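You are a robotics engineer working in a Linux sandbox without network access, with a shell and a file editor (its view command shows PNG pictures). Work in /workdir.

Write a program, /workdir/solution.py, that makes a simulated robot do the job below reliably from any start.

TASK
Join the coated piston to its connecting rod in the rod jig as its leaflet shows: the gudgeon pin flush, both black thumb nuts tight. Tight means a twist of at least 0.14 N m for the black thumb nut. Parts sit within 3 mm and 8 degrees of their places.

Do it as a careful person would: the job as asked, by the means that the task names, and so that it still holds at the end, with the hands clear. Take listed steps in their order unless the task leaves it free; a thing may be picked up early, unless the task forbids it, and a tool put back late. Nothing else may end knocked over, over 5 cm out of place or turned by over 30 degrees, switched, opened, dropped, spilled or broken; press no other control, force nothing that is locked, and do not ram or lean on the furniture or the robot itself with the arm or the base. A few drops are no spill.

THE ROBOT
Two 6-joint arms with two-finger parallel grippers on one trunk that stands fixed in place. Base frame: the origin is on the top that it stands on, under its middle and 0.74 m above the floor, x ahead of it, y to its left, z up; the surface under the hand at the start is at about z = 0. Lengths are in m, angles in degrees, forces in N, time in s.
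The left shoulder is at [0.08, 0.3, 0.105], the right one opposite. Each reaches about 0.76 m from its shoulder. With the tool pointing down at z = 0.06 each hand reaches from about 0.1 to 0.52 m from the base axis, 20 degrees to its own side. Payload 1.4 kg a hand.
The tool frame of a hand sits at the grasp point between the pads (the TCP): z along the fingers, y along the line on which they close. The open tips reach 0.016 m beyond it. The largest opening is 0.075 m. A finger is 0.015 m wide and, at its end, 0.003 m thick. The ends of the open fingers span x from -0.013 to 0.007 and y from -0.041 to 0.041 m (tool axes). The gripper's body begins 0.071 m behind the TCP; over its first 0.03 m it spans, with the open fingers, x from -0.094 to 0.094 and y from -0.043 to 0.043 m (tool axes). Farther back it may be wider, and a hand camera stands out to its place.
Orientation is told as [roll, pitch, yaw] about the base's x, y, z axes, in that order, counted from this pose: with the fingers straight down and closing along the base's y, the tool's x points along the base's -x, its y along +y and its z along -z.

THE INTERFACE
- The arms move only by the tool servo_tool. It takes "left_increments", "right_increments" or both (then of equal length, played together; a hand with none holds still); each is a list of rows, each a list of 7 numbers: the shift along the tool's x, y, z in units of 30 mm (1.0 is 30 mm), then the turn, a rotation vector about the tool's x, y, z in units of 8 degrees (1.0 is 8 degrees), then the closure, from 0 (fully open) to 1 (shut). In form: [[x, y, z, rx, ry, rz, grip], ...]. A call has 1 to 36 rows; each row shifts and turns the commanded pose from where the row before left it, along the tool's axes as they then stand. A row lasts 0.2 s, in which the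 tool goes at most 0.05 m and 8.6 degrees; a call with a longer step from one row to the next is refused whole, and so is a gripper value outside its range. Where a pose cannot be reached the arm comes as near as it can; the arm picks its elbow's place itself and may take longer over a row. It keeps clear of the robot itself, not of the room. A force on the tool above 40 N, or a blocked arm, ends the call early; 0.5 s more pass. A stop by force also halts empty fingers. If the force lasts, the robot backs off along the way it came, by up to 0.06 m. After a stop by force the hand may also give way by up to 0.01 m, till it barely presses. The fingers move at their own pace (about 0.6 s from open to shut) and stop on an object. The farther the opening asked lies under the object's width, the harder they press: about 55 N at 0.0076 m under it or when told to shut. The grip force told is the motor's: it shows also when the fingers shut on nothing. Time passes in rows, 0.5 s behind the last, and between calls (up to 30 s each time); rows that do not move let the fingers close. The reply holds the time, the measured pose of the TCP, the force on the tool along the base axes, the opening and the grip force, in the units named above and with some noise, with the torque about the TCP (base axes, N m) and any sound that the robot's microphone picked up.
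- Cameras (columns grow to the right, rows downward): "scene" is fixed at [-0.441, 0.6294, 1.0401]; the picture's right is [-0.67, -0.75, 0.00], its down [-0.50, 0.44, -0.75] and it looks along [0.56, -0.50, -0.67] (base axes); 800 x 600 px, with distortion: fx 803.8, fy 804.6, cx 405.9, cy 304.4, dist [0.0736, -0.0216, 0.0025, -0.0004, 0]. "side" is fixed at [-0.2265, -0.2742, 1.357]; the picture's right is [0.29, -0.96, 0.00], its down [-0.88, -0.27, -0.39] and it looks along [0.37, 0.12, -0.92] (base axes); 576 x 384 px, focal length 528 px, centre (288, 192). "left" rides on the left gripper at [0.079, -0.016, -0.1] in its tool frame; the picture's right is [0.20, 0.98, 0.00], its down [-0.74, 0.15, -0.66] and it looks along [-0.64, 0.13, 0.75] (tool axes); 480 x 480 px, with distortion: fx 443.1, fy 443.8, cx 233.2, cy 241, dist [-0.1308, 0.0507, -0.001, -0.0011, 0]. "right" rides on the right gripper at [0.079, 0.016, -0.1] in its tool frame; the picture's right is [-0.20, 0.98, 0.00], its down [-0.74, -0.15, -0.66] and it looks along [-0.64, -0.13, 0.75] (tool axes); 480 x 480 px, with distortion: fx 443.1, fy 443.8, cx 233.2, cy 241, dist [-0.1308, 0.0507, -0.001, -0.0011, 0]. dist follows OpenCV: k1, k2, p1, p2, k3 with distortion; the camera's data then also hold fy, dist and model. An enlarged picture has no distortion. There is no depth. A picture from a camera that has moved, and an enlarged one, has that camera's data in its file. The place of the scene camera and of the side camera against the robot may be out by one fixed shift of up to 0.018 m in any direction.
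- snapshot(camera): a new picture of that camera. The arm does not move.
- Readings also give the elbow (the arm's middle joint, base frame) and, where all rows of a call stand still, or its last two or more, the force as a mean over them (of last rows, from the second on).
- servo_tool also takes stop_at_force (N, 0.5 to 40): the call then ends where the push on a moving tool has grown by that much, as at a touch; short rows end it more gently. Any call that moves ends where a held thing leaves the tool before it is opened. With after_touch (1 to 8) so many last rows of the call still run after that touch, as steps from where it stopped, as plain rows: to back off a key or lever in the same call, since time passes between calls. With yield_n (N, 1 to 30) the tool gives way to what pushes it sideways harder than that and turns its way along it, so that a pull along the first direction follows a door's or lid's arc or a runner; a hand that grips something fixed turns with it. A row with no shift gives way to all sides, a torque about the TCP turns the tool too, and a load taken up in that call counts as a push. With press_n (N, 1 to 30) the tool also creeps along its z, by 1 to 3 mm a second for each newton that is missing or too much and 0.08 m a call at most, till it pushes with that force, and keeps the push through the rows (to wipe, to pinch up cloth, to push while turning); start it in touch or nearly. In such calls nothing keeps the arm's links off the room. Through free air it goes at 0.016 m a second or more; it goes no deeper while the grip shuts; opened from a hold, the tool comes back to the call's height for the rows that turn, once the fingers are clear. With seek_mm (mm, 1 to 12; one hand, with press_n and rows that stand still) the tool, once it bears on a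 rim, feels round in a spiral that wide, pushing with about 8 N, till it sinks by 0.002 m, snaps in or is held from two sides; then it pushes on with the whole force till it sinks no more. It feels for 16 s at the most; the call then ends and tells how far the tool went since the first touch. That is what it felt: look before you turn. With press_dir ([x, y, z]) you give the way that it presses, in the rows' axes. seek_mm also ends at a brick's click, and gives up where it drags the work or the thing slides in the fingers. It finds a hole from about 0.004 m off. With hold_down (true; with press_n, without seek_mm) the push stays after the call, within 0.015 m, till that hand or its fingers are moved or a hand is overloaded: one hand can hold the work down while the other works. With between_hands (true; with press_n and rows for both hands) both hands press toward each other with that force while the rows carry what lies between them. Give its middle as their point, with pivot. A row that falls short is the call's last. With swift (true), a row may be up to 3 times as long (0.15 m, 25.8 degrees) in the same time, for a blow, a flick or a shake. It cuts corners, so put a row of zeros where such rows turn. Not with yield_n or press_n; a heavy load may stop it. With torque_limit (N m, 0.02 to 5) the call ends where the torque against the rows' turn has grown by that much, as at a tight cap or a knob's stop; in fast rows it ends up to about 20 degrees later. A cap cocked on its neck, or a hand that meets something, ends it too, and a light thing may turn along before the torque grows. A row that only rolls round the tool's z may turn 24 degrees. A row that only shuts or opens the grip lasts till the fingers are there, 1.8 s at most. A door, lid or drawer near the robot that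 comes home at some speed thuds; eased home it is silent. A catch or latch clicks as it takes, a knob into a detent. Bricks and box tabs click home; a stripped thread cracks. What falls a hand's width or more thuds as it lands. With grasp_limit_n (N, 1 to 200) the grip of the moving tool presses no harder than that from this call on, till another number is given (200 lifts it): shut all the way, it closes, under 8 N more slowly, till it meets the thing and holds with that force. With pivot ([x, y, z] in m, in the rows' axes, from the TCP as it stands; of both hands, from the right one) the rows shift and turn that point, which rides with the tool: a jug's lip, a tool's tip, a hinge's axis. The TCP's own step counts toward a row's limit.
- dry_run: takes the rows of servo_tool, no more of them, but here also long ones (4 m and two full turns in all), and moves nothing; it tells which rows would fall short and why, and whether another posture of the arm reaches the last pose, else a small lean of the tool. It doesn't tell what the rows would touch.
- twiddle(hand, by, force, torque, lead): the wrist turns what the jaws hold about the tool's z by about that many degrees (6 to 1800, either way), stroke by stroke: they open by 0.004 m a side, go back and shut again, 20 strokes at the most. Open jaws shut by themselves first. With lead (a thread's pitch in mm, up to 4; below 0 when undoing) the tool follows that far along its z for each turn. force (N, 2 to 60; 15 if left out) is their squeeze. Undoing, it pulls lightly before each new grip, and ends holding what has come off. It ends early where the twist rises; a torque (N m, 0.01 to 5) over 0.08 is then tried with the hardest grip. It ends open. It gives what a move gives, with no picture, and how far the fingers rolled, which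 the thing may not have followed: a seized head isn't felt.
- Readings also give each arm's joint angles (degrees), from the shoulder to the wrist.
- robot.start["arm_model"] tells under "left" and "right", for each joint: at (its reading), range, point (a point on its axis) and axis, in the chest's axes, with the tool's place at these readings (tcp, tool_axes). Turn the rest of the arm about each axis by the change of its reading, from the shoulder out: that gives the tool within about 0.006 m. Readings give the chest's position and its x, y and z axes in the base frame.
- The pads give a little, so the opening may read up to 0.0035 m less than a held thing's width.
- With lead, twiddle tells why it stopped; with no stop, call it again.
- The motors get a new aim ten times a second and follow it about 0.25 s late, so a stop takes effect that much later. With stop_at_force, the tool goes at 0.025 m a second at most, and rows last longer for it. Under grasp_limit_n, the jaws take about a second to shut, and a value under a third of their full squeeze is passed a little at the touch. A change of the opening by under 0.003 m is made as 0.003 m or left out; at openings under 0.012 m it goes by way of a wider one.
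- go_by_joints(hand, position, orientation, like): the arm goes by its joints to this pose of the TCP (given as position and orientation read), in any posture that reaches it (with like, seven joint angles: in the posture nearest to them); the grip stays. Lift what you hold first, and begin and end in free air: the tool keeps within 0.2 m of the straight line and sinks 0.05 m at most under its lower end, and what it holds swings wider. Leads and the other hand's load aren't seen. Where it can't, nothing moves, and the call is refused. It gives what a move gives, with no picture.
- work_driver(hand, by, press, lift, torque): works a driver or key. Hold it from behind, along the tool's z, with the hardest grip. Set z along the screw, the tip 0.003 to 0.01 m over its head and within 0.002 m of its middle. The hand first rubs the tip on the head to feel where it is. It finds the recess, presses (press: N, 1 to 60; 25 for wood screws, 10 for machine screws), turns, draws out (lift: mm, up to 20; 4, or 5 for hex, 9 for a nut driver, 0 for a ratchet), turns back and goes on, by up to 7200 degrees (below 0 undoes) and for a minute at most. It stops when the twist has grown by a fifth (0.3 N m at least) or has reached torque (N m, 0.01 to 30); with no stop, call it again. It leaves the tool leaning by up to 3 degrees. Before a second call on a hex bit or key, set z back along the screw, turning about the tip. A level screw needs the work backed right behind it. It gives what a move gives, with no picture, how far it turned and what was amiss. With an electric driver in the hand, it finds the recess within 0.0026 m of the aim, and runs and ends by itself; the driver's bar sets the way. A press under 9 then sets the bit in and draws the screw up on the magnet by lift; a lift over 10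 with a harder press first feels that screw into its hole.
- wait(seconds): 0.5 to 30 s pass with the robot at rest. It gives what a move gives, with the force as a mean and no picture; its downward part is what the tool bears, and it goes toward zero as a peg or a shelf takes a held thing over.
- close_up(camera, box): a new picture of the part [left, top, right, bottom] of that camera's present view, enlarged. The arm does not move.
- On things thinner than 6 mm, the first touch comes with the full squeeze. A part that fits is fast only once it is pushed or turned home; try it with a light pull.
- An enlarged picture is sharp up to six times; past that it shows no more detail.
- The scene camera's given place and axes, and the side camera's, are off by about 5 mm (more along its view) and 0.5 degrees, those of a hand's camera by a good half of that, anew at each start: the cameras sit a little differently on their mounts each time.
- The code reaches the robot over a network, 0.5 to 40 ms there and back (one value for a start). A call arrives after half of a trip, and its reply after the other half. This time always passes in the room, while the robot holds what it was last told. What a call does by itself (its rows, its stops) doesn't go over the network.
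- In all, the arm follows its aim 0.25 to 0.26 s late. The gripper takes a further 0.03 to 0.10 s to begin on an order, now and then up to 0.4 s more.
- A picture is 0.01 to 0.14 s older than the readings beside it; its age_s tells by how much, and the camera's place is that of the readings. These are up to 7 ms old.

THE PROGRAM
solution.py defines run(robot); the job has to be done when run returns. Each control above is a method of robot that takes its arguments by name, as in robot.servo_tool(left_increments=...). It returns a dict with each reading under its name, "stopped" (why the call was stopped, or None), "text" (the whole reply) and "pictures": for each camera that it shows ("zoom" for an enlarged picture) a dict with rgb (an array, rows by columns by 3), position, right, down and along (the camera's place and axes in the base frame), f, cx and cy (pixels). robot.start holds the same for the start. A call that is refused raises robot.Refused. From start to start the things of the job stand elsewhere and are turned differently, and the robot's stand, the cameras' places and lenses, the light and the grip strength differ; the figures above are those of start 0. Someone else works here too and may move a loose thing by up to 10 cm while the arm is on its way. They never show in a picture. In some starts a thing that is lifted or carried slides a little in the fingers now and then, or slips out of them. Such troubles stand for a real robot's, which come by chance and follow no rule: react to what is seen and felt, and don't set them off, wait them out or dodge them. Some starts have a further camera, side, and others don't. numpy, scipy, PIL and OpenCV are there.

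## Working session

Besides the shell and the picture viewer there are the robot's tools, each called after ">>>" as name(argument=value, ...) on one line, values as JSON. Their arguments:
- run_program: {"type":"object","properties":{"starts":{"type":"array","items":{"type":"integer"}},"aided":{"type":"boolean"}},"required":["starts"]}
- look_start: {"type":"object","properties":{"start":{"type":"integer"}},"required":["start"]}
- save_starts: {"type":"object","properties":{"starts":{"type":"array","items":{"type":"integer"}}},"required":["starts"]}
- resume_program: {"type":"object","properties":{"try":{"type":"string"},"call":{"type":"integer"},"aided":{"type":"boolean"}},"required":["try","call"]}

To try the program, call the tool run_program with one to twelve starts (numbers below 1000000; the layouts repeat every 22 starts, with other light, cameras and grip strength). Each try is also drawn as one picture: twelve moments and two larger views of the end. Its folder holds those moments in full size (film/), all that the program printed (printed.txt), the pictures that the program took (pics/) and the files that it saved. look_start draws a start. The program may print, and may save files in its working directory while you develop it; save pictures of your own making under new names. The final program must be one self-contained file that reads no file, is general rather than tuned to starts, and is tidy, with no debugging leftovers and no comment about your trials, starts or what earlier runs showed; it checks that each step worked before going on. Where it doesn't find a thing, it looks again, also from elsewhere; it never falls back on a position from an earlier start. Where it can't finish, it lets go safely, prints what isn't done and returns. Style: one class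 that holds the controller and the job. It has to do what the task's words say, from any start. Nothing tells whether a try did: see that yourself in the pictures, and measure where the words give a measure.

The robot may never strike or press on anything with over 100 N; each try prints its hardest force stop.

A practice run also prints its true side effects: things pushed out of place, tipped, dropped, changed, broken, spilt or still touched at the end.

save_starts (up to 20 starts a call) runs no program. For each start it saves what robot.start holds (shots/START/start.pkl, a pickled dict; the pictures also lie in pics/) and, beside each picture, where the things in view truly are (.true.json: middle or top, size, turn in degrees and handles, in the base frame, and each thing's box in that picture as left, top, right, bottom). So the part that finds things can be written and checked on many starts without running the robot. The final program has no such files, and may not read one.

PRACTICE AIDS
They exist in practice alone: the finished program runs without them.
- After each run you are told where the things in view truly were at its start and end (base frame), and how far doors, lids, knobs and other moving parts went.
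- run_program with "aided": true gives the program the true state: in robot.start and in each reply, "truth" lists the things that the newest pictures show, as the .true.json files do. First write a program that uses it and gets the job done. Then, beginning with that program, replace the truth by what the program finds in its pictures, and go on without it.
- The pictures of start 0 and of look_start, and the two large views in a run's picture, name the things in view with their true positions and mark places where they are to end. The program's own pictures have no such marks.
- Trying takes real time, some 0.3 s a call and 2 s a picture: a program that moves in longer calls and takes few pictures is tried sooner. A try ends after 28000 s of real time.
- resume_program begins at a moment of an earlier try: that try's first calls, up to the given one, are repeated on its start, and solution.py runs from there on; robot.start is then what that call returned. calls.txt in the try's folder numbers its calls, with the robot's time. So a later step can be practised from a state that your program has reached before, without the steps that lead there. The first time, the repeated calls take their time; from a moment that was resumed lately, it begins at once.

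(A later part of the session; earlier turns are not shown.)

View /workdir/view/scenes0.png

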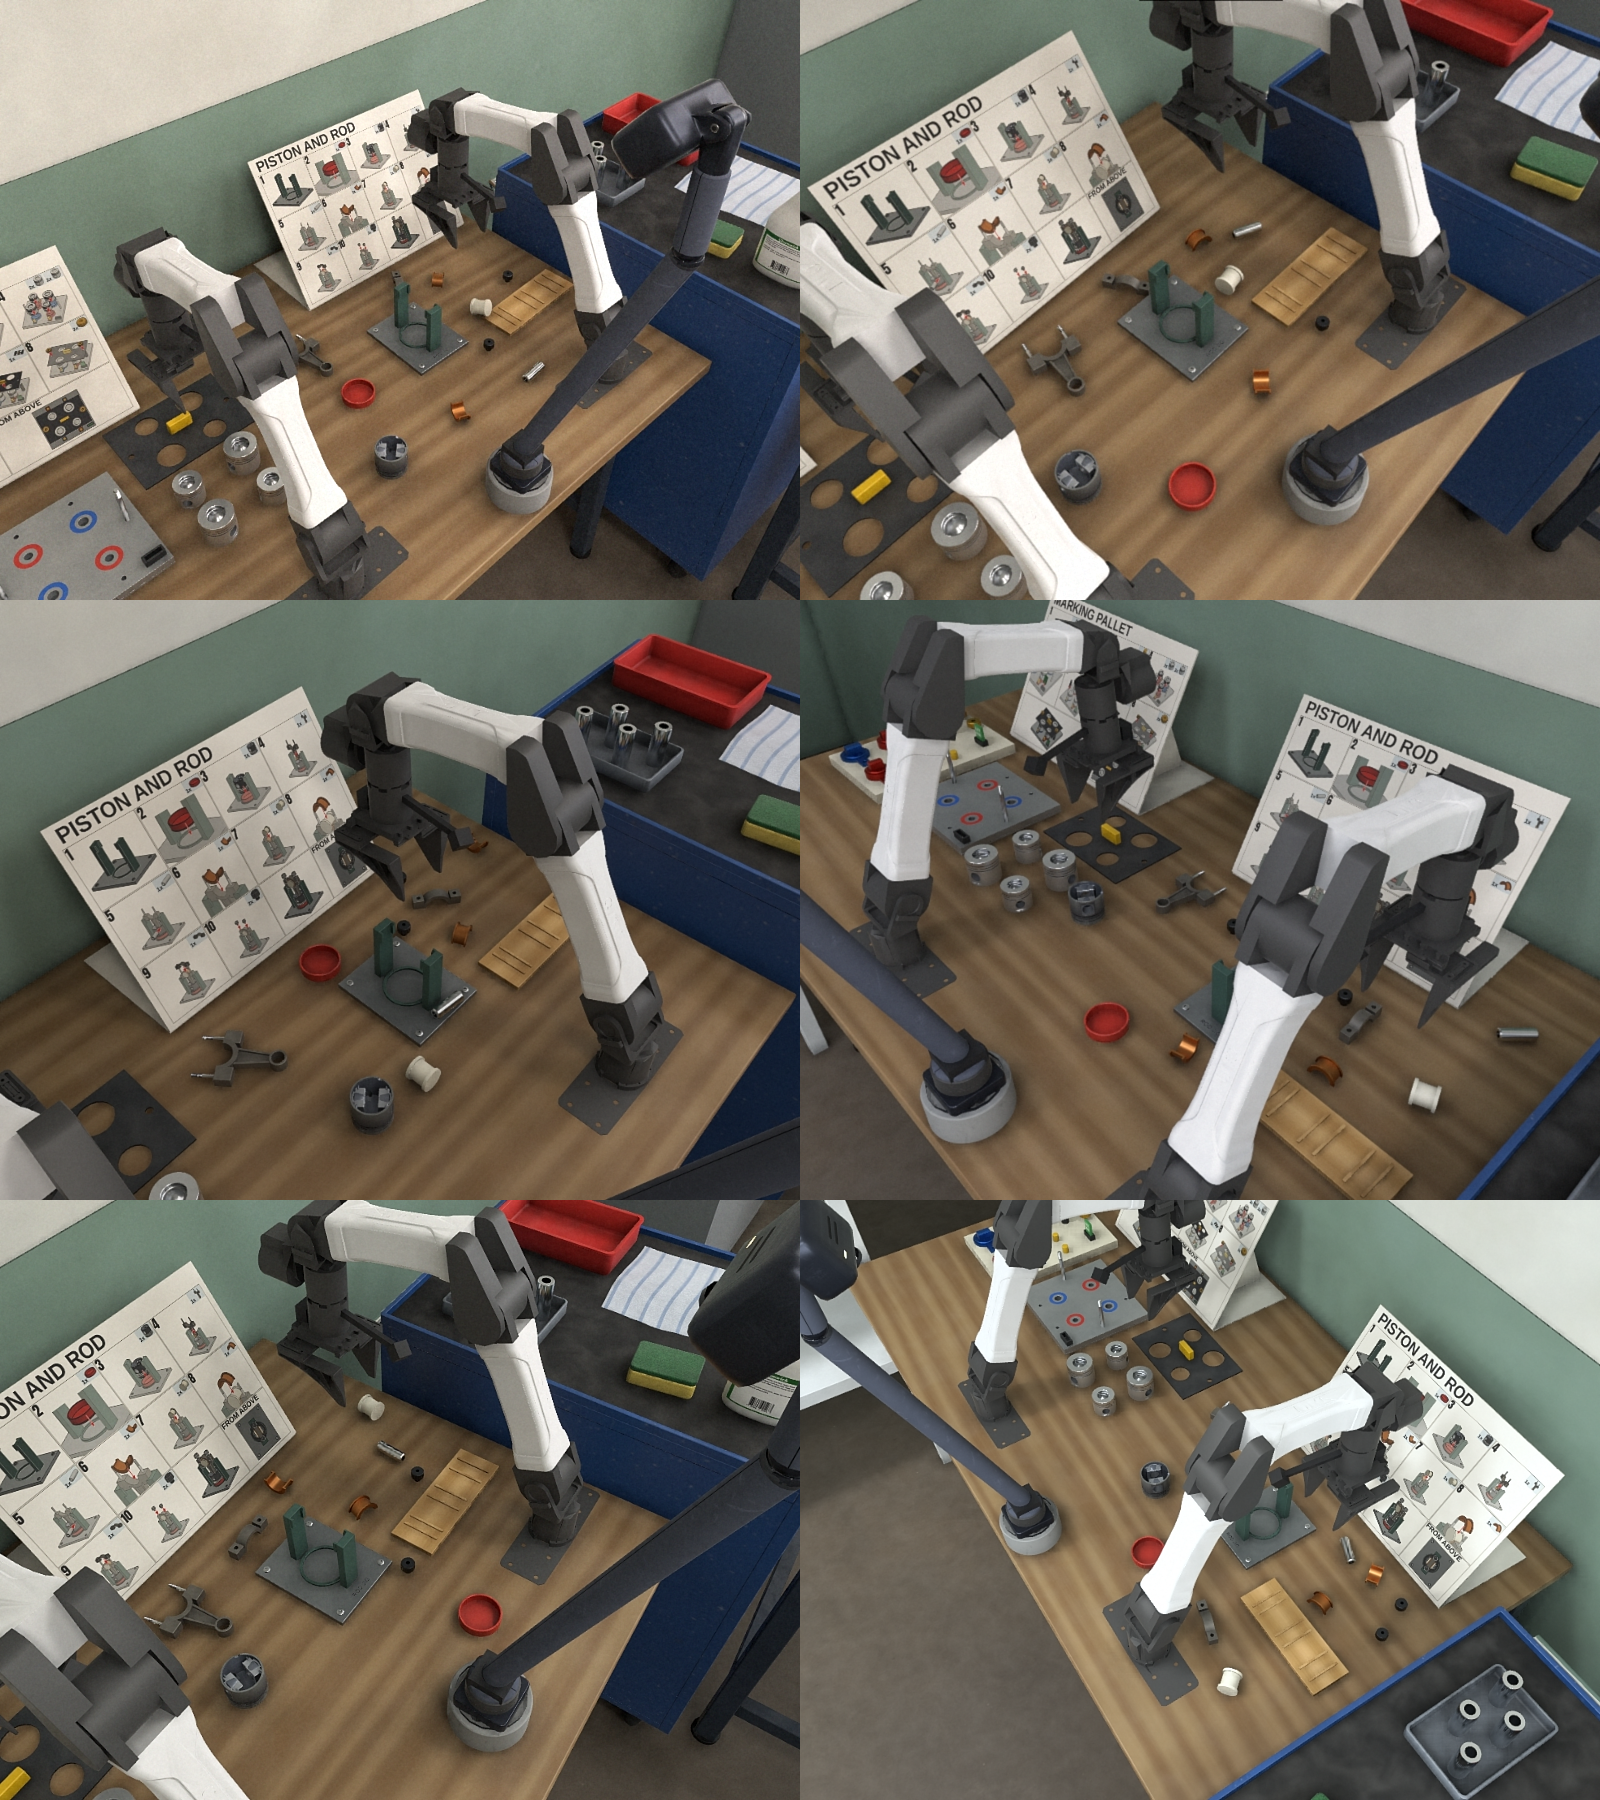

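View /workdir/view/sides0.png

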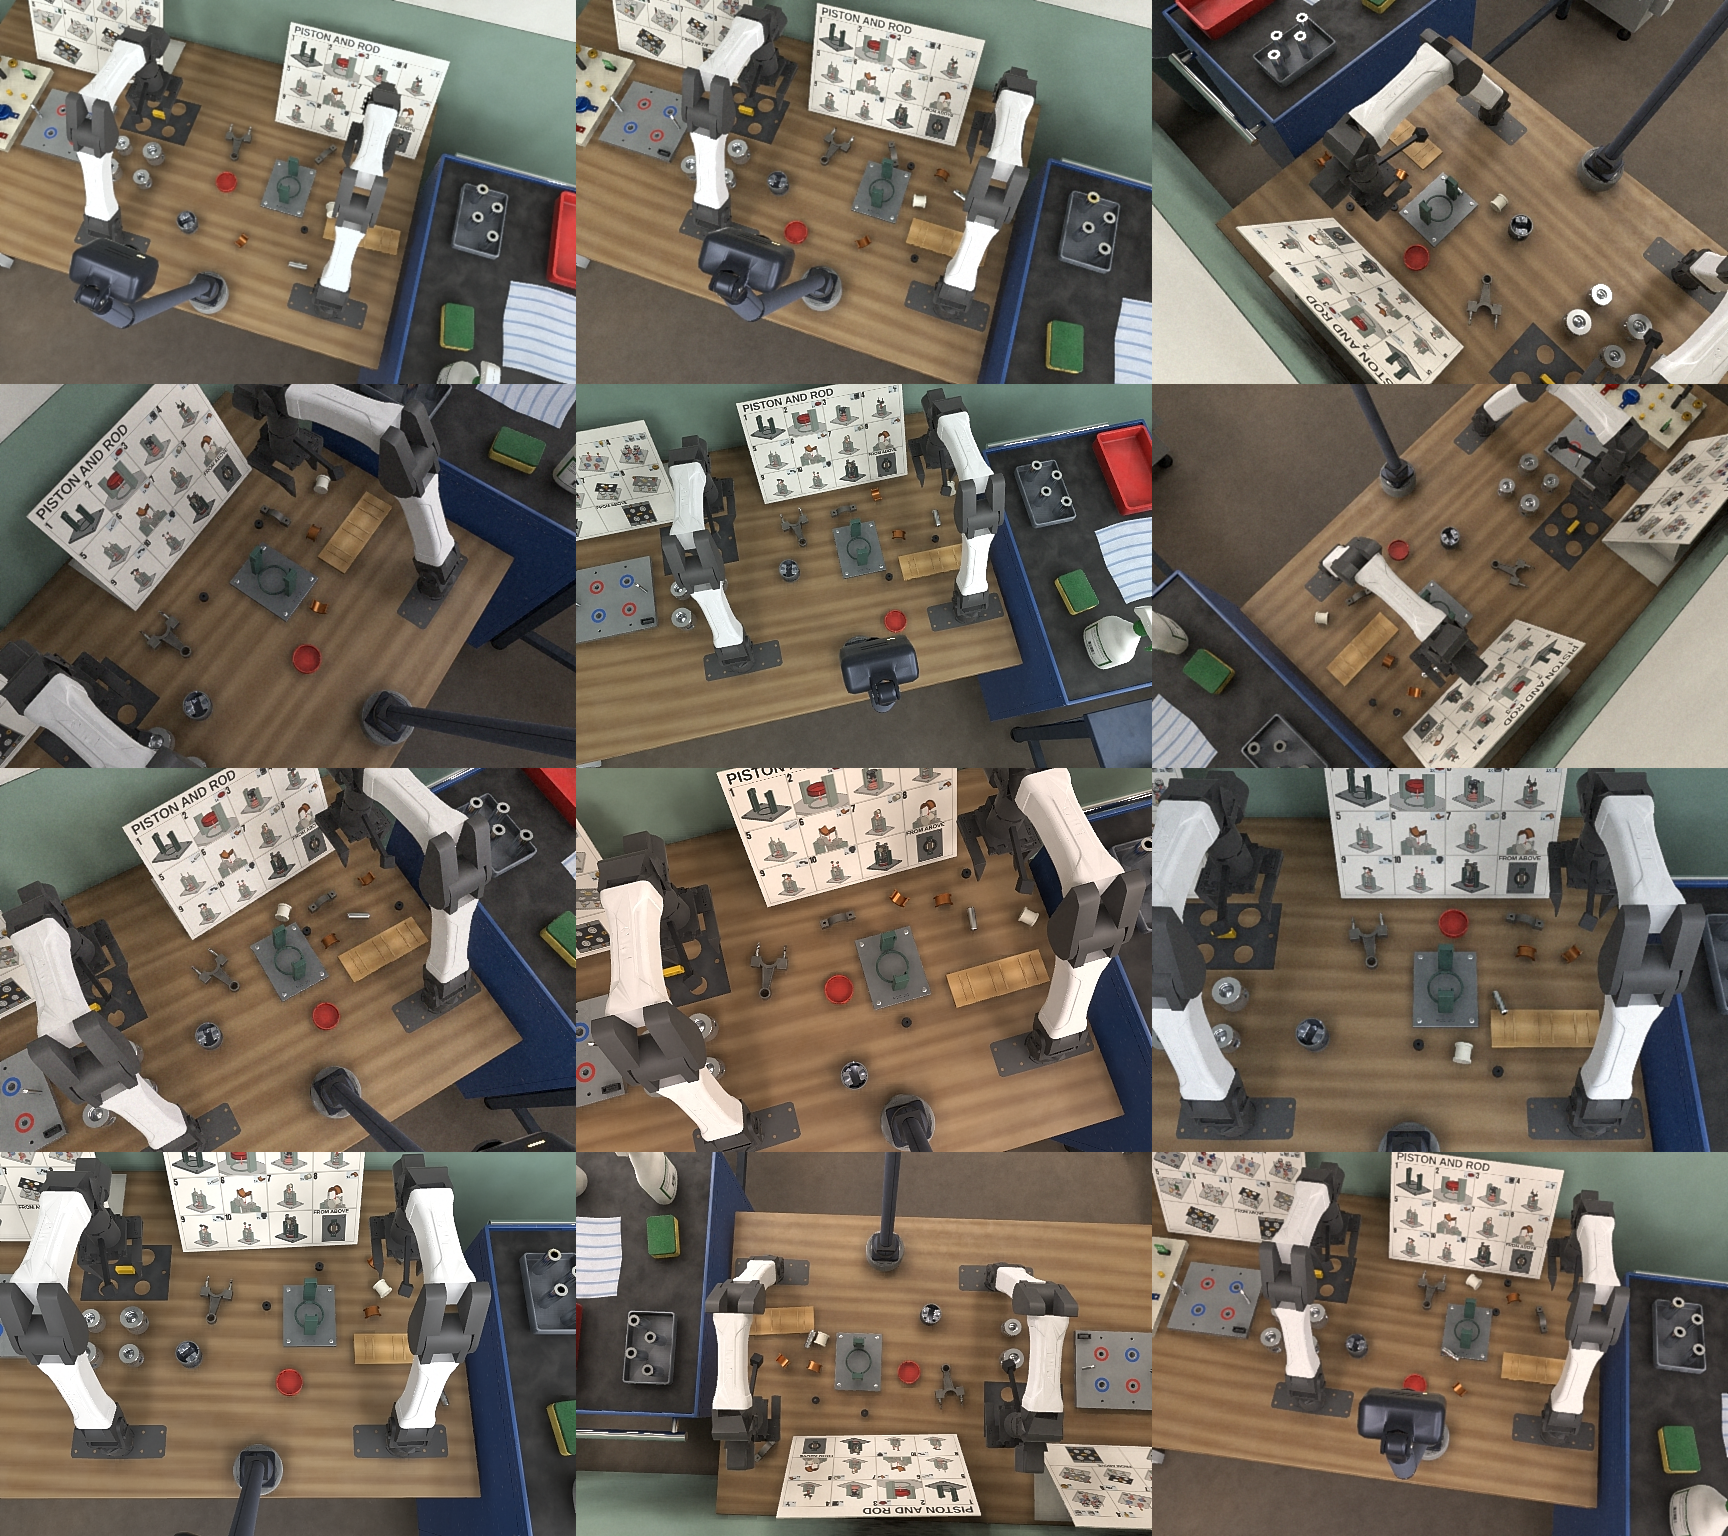

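View /workdir/view/scenes1.png

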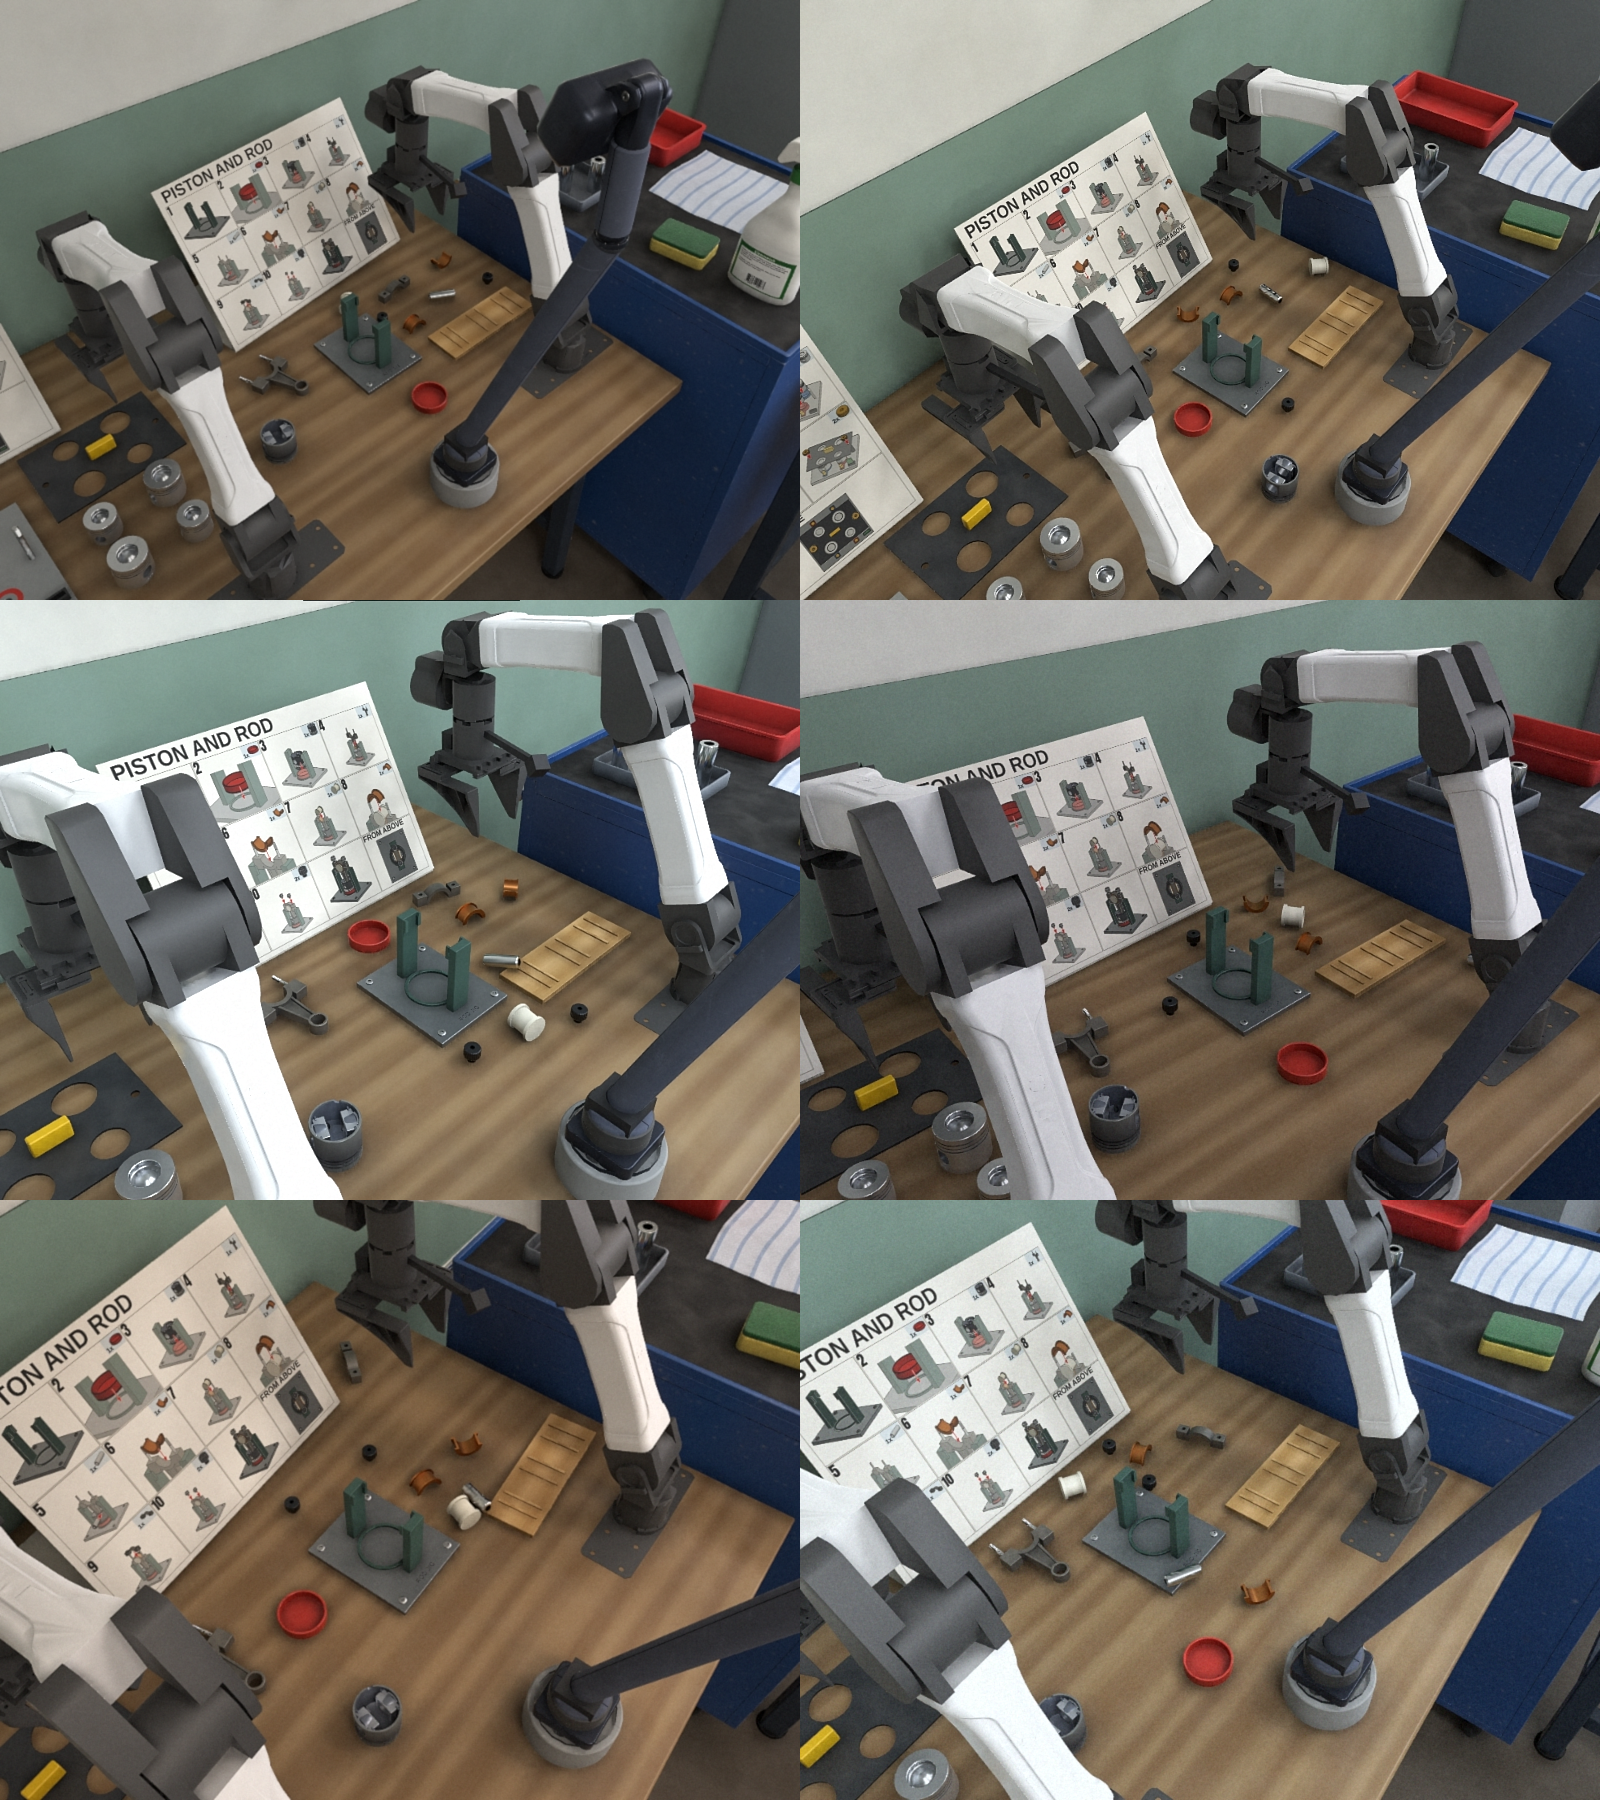

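View /workdir/view/scenes2.png

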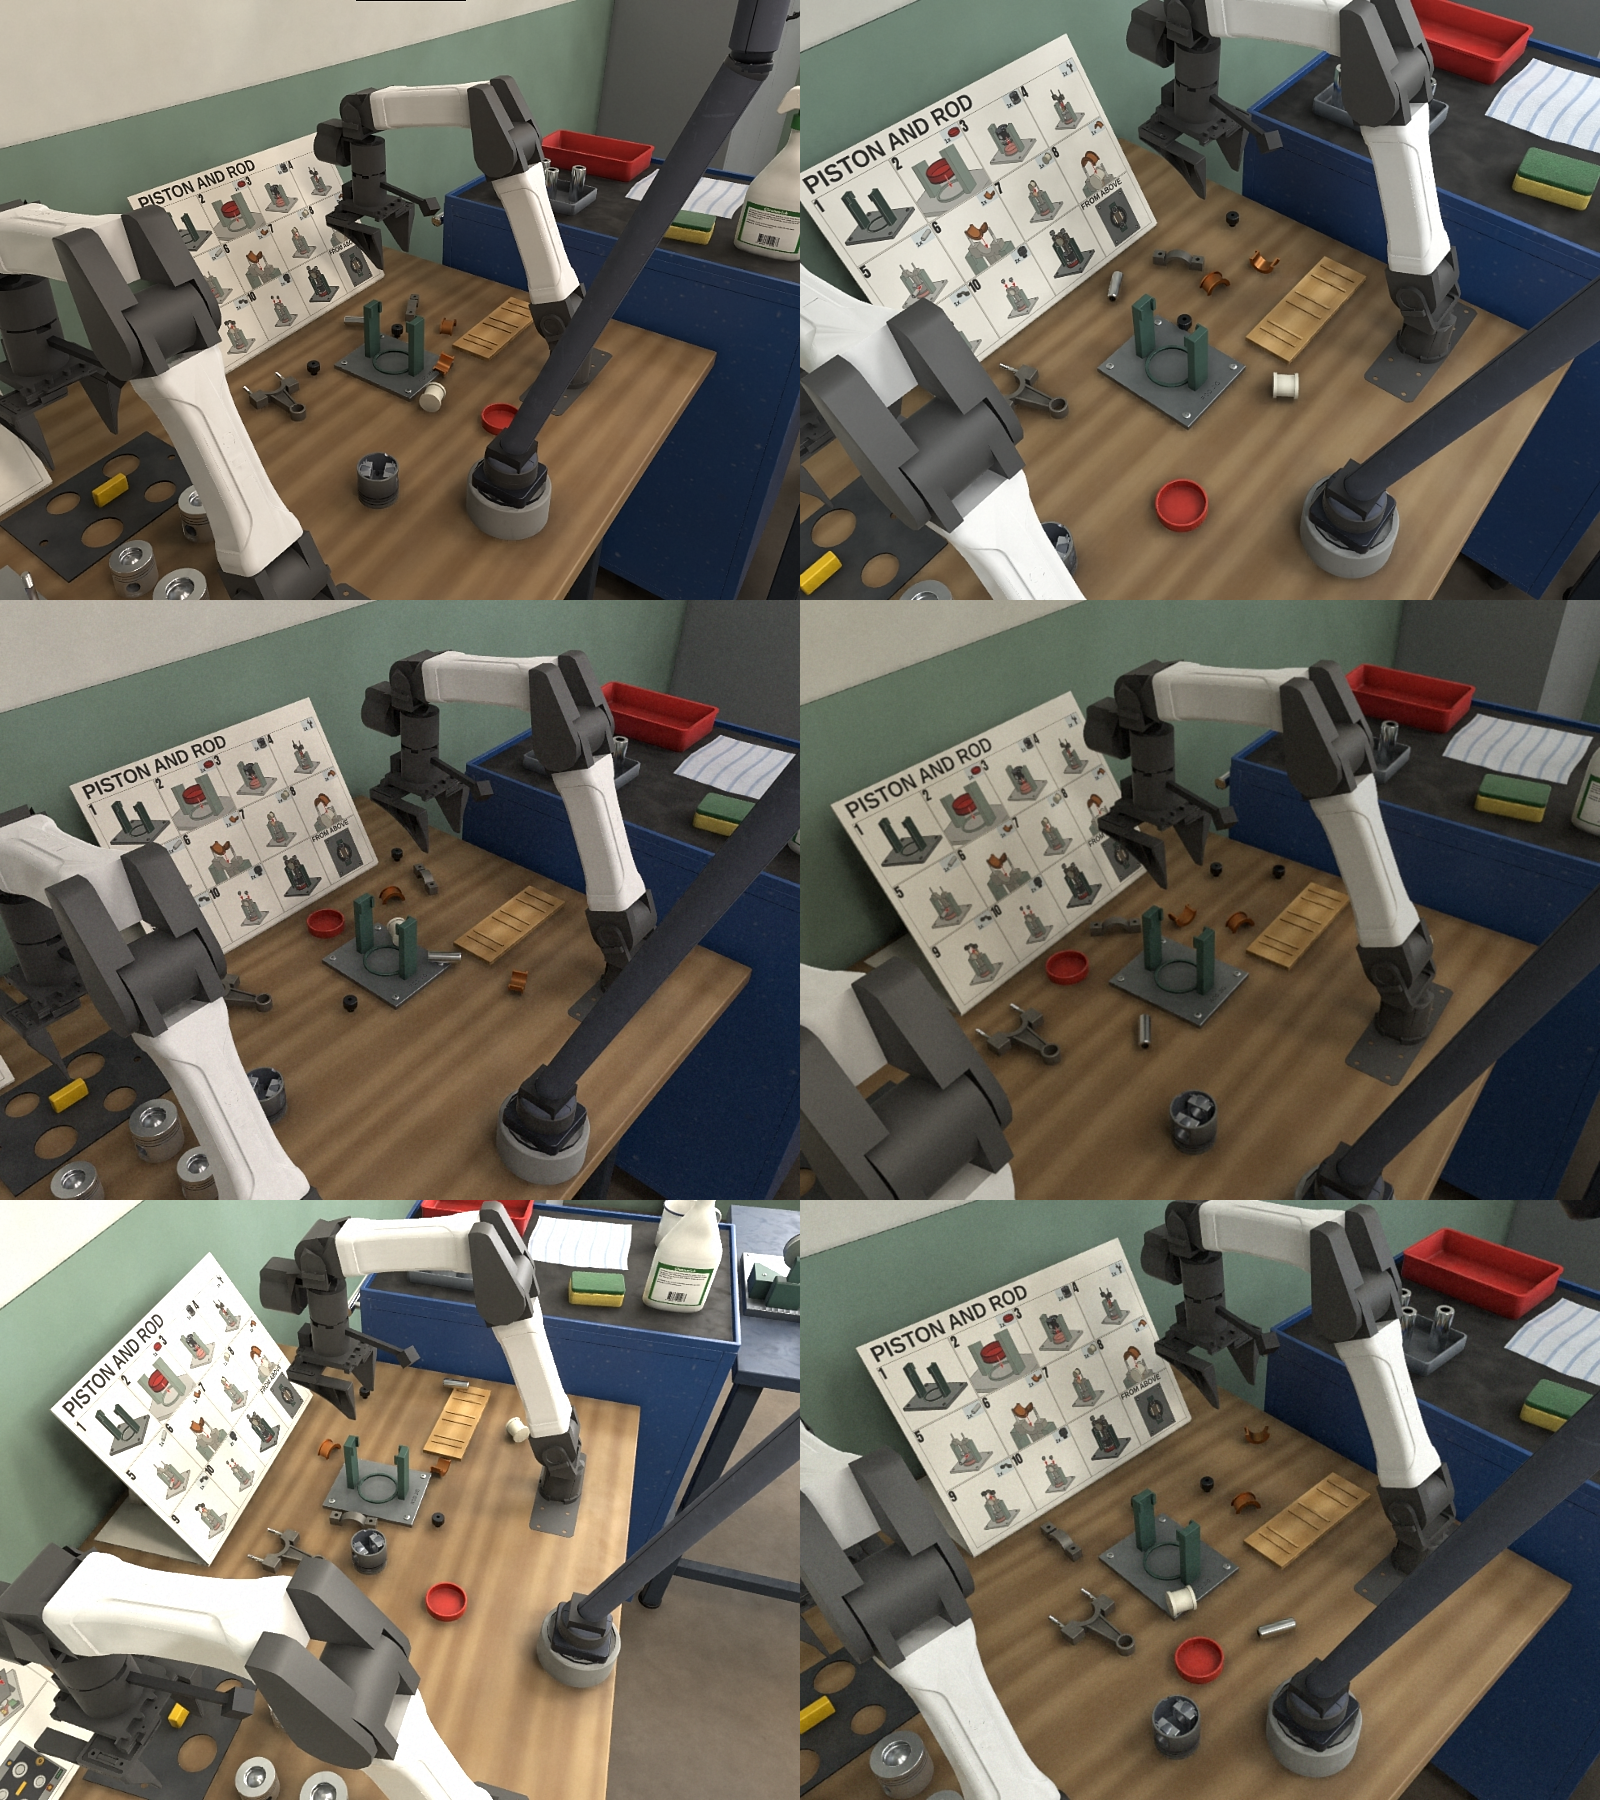

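```bash
cd /workdir; pip list 2>/dev/null | head -40; which gcc g++ clang; free -g; cat > kin.py <<'EOF'
import numpy as np, pickle
from scipy.spatial.transform import Rotation as Rot
def load(i=0):
    return pickle.load(open(f'/workdir/shots/{i}/start.pkl','rb'))
IDX=[0,1,3,4,5,6]
class Arm:
    def __init__(s,start,hand):
        m=start['arm_model'][hand]; c=np.array([0,0,0.105])
        s.q0=np.radians(np.array(m['at'])[IDX]); s.lim=np.radians(np.array(m['range'])[IDX])
        s.pt=np.array(m['point'])[IDX]+c; s.ax=np.array(m['axis'])[IDX]; s.ax/=np.linalg.norm(s.ax,axis=1)[:,None]
        s.T0=np.eye(4); s.T0[:3,:3]=Rot.from_matrix(np.array(m['tool_axes']).T).as_matrix(); s.T0[:3,3]=np.array(m['tcp'])+c
    def fk(s,q,jac=False):
        T=np.eye(4); P=[];A=[]
        for i in range(6):
            P.append(T[:3,:3]@s.pt[i]+T[:3,3]);A.append(T[:3,:3]@s.ax[i])
            R=Rot.from_rotvec(s.ax[i]*(q[i]-s.q0[i])).as_matrix()
            E=np.eye(4);E[:3,:3]=R;E[:3,3]=s.pt[i]-R@s.pt[i]; T=T@E
        T=T@s.T0
        if jac:
            P=np.array(P);A=np.array(A)
            return T,np.vstack([np.cross(A,T[:3,3]-P).T,A.T]),P
        return T
    def ik(s,T,q=None):
        q=s.q0.copy() if q is None else q.copy()
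        for it in range(60):
            F,J,_=s.fk(q,True)
            e=np.r_[T[:3,3]-F[:3,3],Rot.from_matrix(T[:3,:3]@F[:3,:3].T).as_rotvec()]
            if np.linalg.norm(e)<1e-6:break
            d=np.linalg.solve(J.T@J+1e-5*np.eye(6),J.T@e); d*=min(1,0.4/np.abs(d).max()); q+=d
        return q,np.linalg.norm(e)
if __name__=='__main__':
    np.set_printoptions(precision=3,suppress=True,linewidth=200)
    a=Arm(load(),'right')
    print(a.fk(np.radians([0,0,90,0,90,0]),True))
    print(a.fk(np.radians([-16.5,28.9,64.1,87.2,89.8,-14.8])))
    for r in [0.05,0.1,0.15,0.2,0.25,0.3,0.35,0.4,0.45,0.5,0.55]:
        out=[]
        for z in [0.01,0.05,0.1,0.125,0.15,0.175,0.2]:
            T=np.diag([-1.,1,-1,1]);T[:3,3]=[0.06+r,-0.3,z]
            q,e=a.ik(T); out.append('%4.0f,%4.0f,%4.0f%s'%(*np.degrees(q[1:4]),'!' if e>1e-4 else ' '))
        print(r,' | '.join(out))
EOF
python3 kin.py
```

```text
               total        used        free      shared  buff/cache   available
Mem:               3           0           3           0           0           3
Swap:              0           0           0
(array([[ 0.   ,  0.   ,  1.   ,  0.565],
       [ 0.   ,  1.   , -0.   , -0.3  ],
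       [-1.   ,  0.   ,  0.   ,  0.385],
       [ 0.   ,  0.   ,  0.   ,  1.   ]]), array([[ 0.   ,  0.28 ,  0.016, -0.044, -0.   ,  0.   ],
       [ 0.505, -0.   , -0.   ,  0.   , -0.166,  0.044],
       [-0.   , -0.485, -0.485, -0.24 ,  0.   , -0.   ],
       [ 0.   ,  0.   ,  0.   ,  0.   ,  0.   ,  1.   ],
       [ 0.   ,  1.   ,  1.   ,  1.   , -0.   , -0.   ],
       [ 1.   ,  0.   ,  0.   ,  0.   , -1.   ,  0.   ]]), array([[ 0.06 , -0.3  ,  0.064],
       [ 0.08 , -0.3  ,  0.105],
       [ 0.08 , -0.3  ,  0.369],
       [ 0.325, -0.3  ,  0.429],
       [ 0.399, -0.3  ,  0.469],
       [ 0.434, -0.3  ,  0.429]]))
[[-1.     0.03  -0.002  0.395]
 [ 0.03   1.     0.004 -0.41 ]
 [ 0.002  0.004 -1.     0.143]
 [ 0.     0.     0.     1.   ]]
0.05  -41, 157,  64  |  -42, 148,  74  |  -42, 137,  85  |  -40, 131,  90  |  -39, 124,  95  |  -37, 117,  99  |  -34, 110, 104 
0.1  -25, 150,  54  |  -28, 143,  65  |  -29, 132,  77  |  -29, 126,  83  |  -28, 120,  88  |  -26, 113,  93  |  -25, 106,  98 
0.15  -11, 142,  49  |  -15, 135,  60  |  -17, 125,  72  |  -17, 119,  78  |  -17, 113,  84  |  -16, 107,  89  |  -14, 100,  95 
0.2    0, 132,  48  |   -3, 125,  58  |   -6, 116,  70  |   -6, 110,  76  |   -6, 105,  81  |   -5,  98,  87  |   -4,  91,  93 
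0.25   11, 120,  49  |    7, 114,  59  |    5, 105,  70  |    5, 100,  76  |    5,  94,  81  |    6,  87,  87  |    7,  80,  93 
0.3   21, 107,  52  |   18, 101,  61  |   16,  92,  72  |   16,  87,  78  |   16,  80,  83  |   17,  73,  90  |   19,  65,  96 
0.35   31,  92,  57  |   29,  86,  66  |   27,  76,  76  |   28,  70,  82  |   29,  62,  89  |   31,  53,  96  |   35,  41, 104 
0.4   42,  73,  65  |   41,  66,  73  |   41,  54,  85  |   43,  45,  92  |   48,  30, 102  |   47,  28, 105! |   45,  28, 107!
0.45   57,  46,  77  |   59,  33,  88  |   57,  28,  95! |   54,  28,  98! |   52,  28, 100! |   50,  28, 102! |   48,  28, 104!
0.5   65,  33,  82! |   64,  28,  89! |   59,  28,  93! |   57,  28,  95! |   55,  28,  98! |   53,  28, 100! |   51,  28, 102!
0.55   68,  29,  83! |   65,  28,  87! |   61,  28,  91! |   59,  28,  93! |   57,  28,  96! |   55,  28,  97! |   53,  28,  99!which: no gcc in (/usr/local/sbin:/usr/local/bin:/usr/sbin:/usr/bin:/sbin:/bin)
which: no g++ in (/usr/local/sbin:/usr/local/bin:/usr/sbin:/usr/bin:/sbin:/bin)
which: no clang in (/usr/local/sbin:/usr/local/bin:/usr/sbin:/usr/bin:/sbin:/bin)
```

```bash
cd /workdir; cat > camu.py <<'EOF'
import numpy as np, cv2, json, pickle
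from PIL import Image
class Cam:
    def __init__(s,p):
        s.R=np.array([p['right'],p['down'],p['along']],float)
        u,_,v=np.linalg.svd(s.R); s.R=u@v
        s.t=np.array(p['position'],float); s.f=p['f']; s.fy=p.get('fy',p['f']); s.cx=p['cx']; s.cy=p['cy']
        s.dist=np.array(p.get('dist',[0,0,0,0,0]),float); s.K=np.array([[s.f,0,s.cx],[0,s.fy,s.cy],[0,0,1]])
        s.rgb=p.get('rgb')
    def proj(s,P):
        X=(np.atleast_2d(P)-s.t)@s.R.T
        return cv2.projectPoints(X,np.zeros(3),np.zeros(3),s.K,s.dist)[0][:,0]
    def ray(s,uv):
        n=cv2.undistortPoints(np.atleast_2d(np.array(uv,float))[:,None],s.K,s.dist)[:,0]
        return np.c_[n,np.ones(len(n))]@s.R
    def hit(s,uv,z=0):
        d=s.ray(uv); return s.t+d*((z-s.t[2])/d[:,2:3])
def loadpic(base):
    p=json.load(open(base+'.json')); p['rgb']=np.array(Image.open(base+'.png').convert('RGB')); return Cam(p)
def ortho(c,z=0,x=(-0.05,0.55),y=(-0.5,0.3),res=0.001):
    xs=np.arange(x[1],x[0],-res); ys=np.arange(y[1],y[0],-res)
    X,Y=np.meshgrid(xs,ys,indexing='ij')
    uv=c.proj(np.c_[X.ravel(),Y.ravel(),np.full(X.size,z)]).reshape(*X.shape,2).astype(np.float32)
    return cv2.remap(c.rgb,uv[...,0],uv[...,1],cv2.INTER_LINEAR)
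EOF
python3 -c "
from camu import *
for k,ids in enumerate([range(0,10),range(10,20)]):
    ims=[]
    for i in ids:
        a=ortho(loadpic(f'shots/{i}/pics/000_side'),0.005,res=0.00135).copy()
        for x in np.arange(0,0.55,0.1):
            for y in np.arange(-0.4,0.3,0.1):
                cv2.circle(a,(int((0.3-y)/0.00135),int((0.55-x)/0.00135)),2,(0,255,255) if abs(x)+abs(y)>0.01 else (255,0,0),-1)
        cv2.putText(a,str(i),(5,30),0,1,(255,255,0),2)
        ims.append(a)
    ims+= [ims[0]*0]*2
    Image.fromarray(np.vstack([np.hstack(ims[j:j+3]) for j in (0,3,6,9)])).save(f'view/ortho{k}.png')
"
```

```text
(no output)
```

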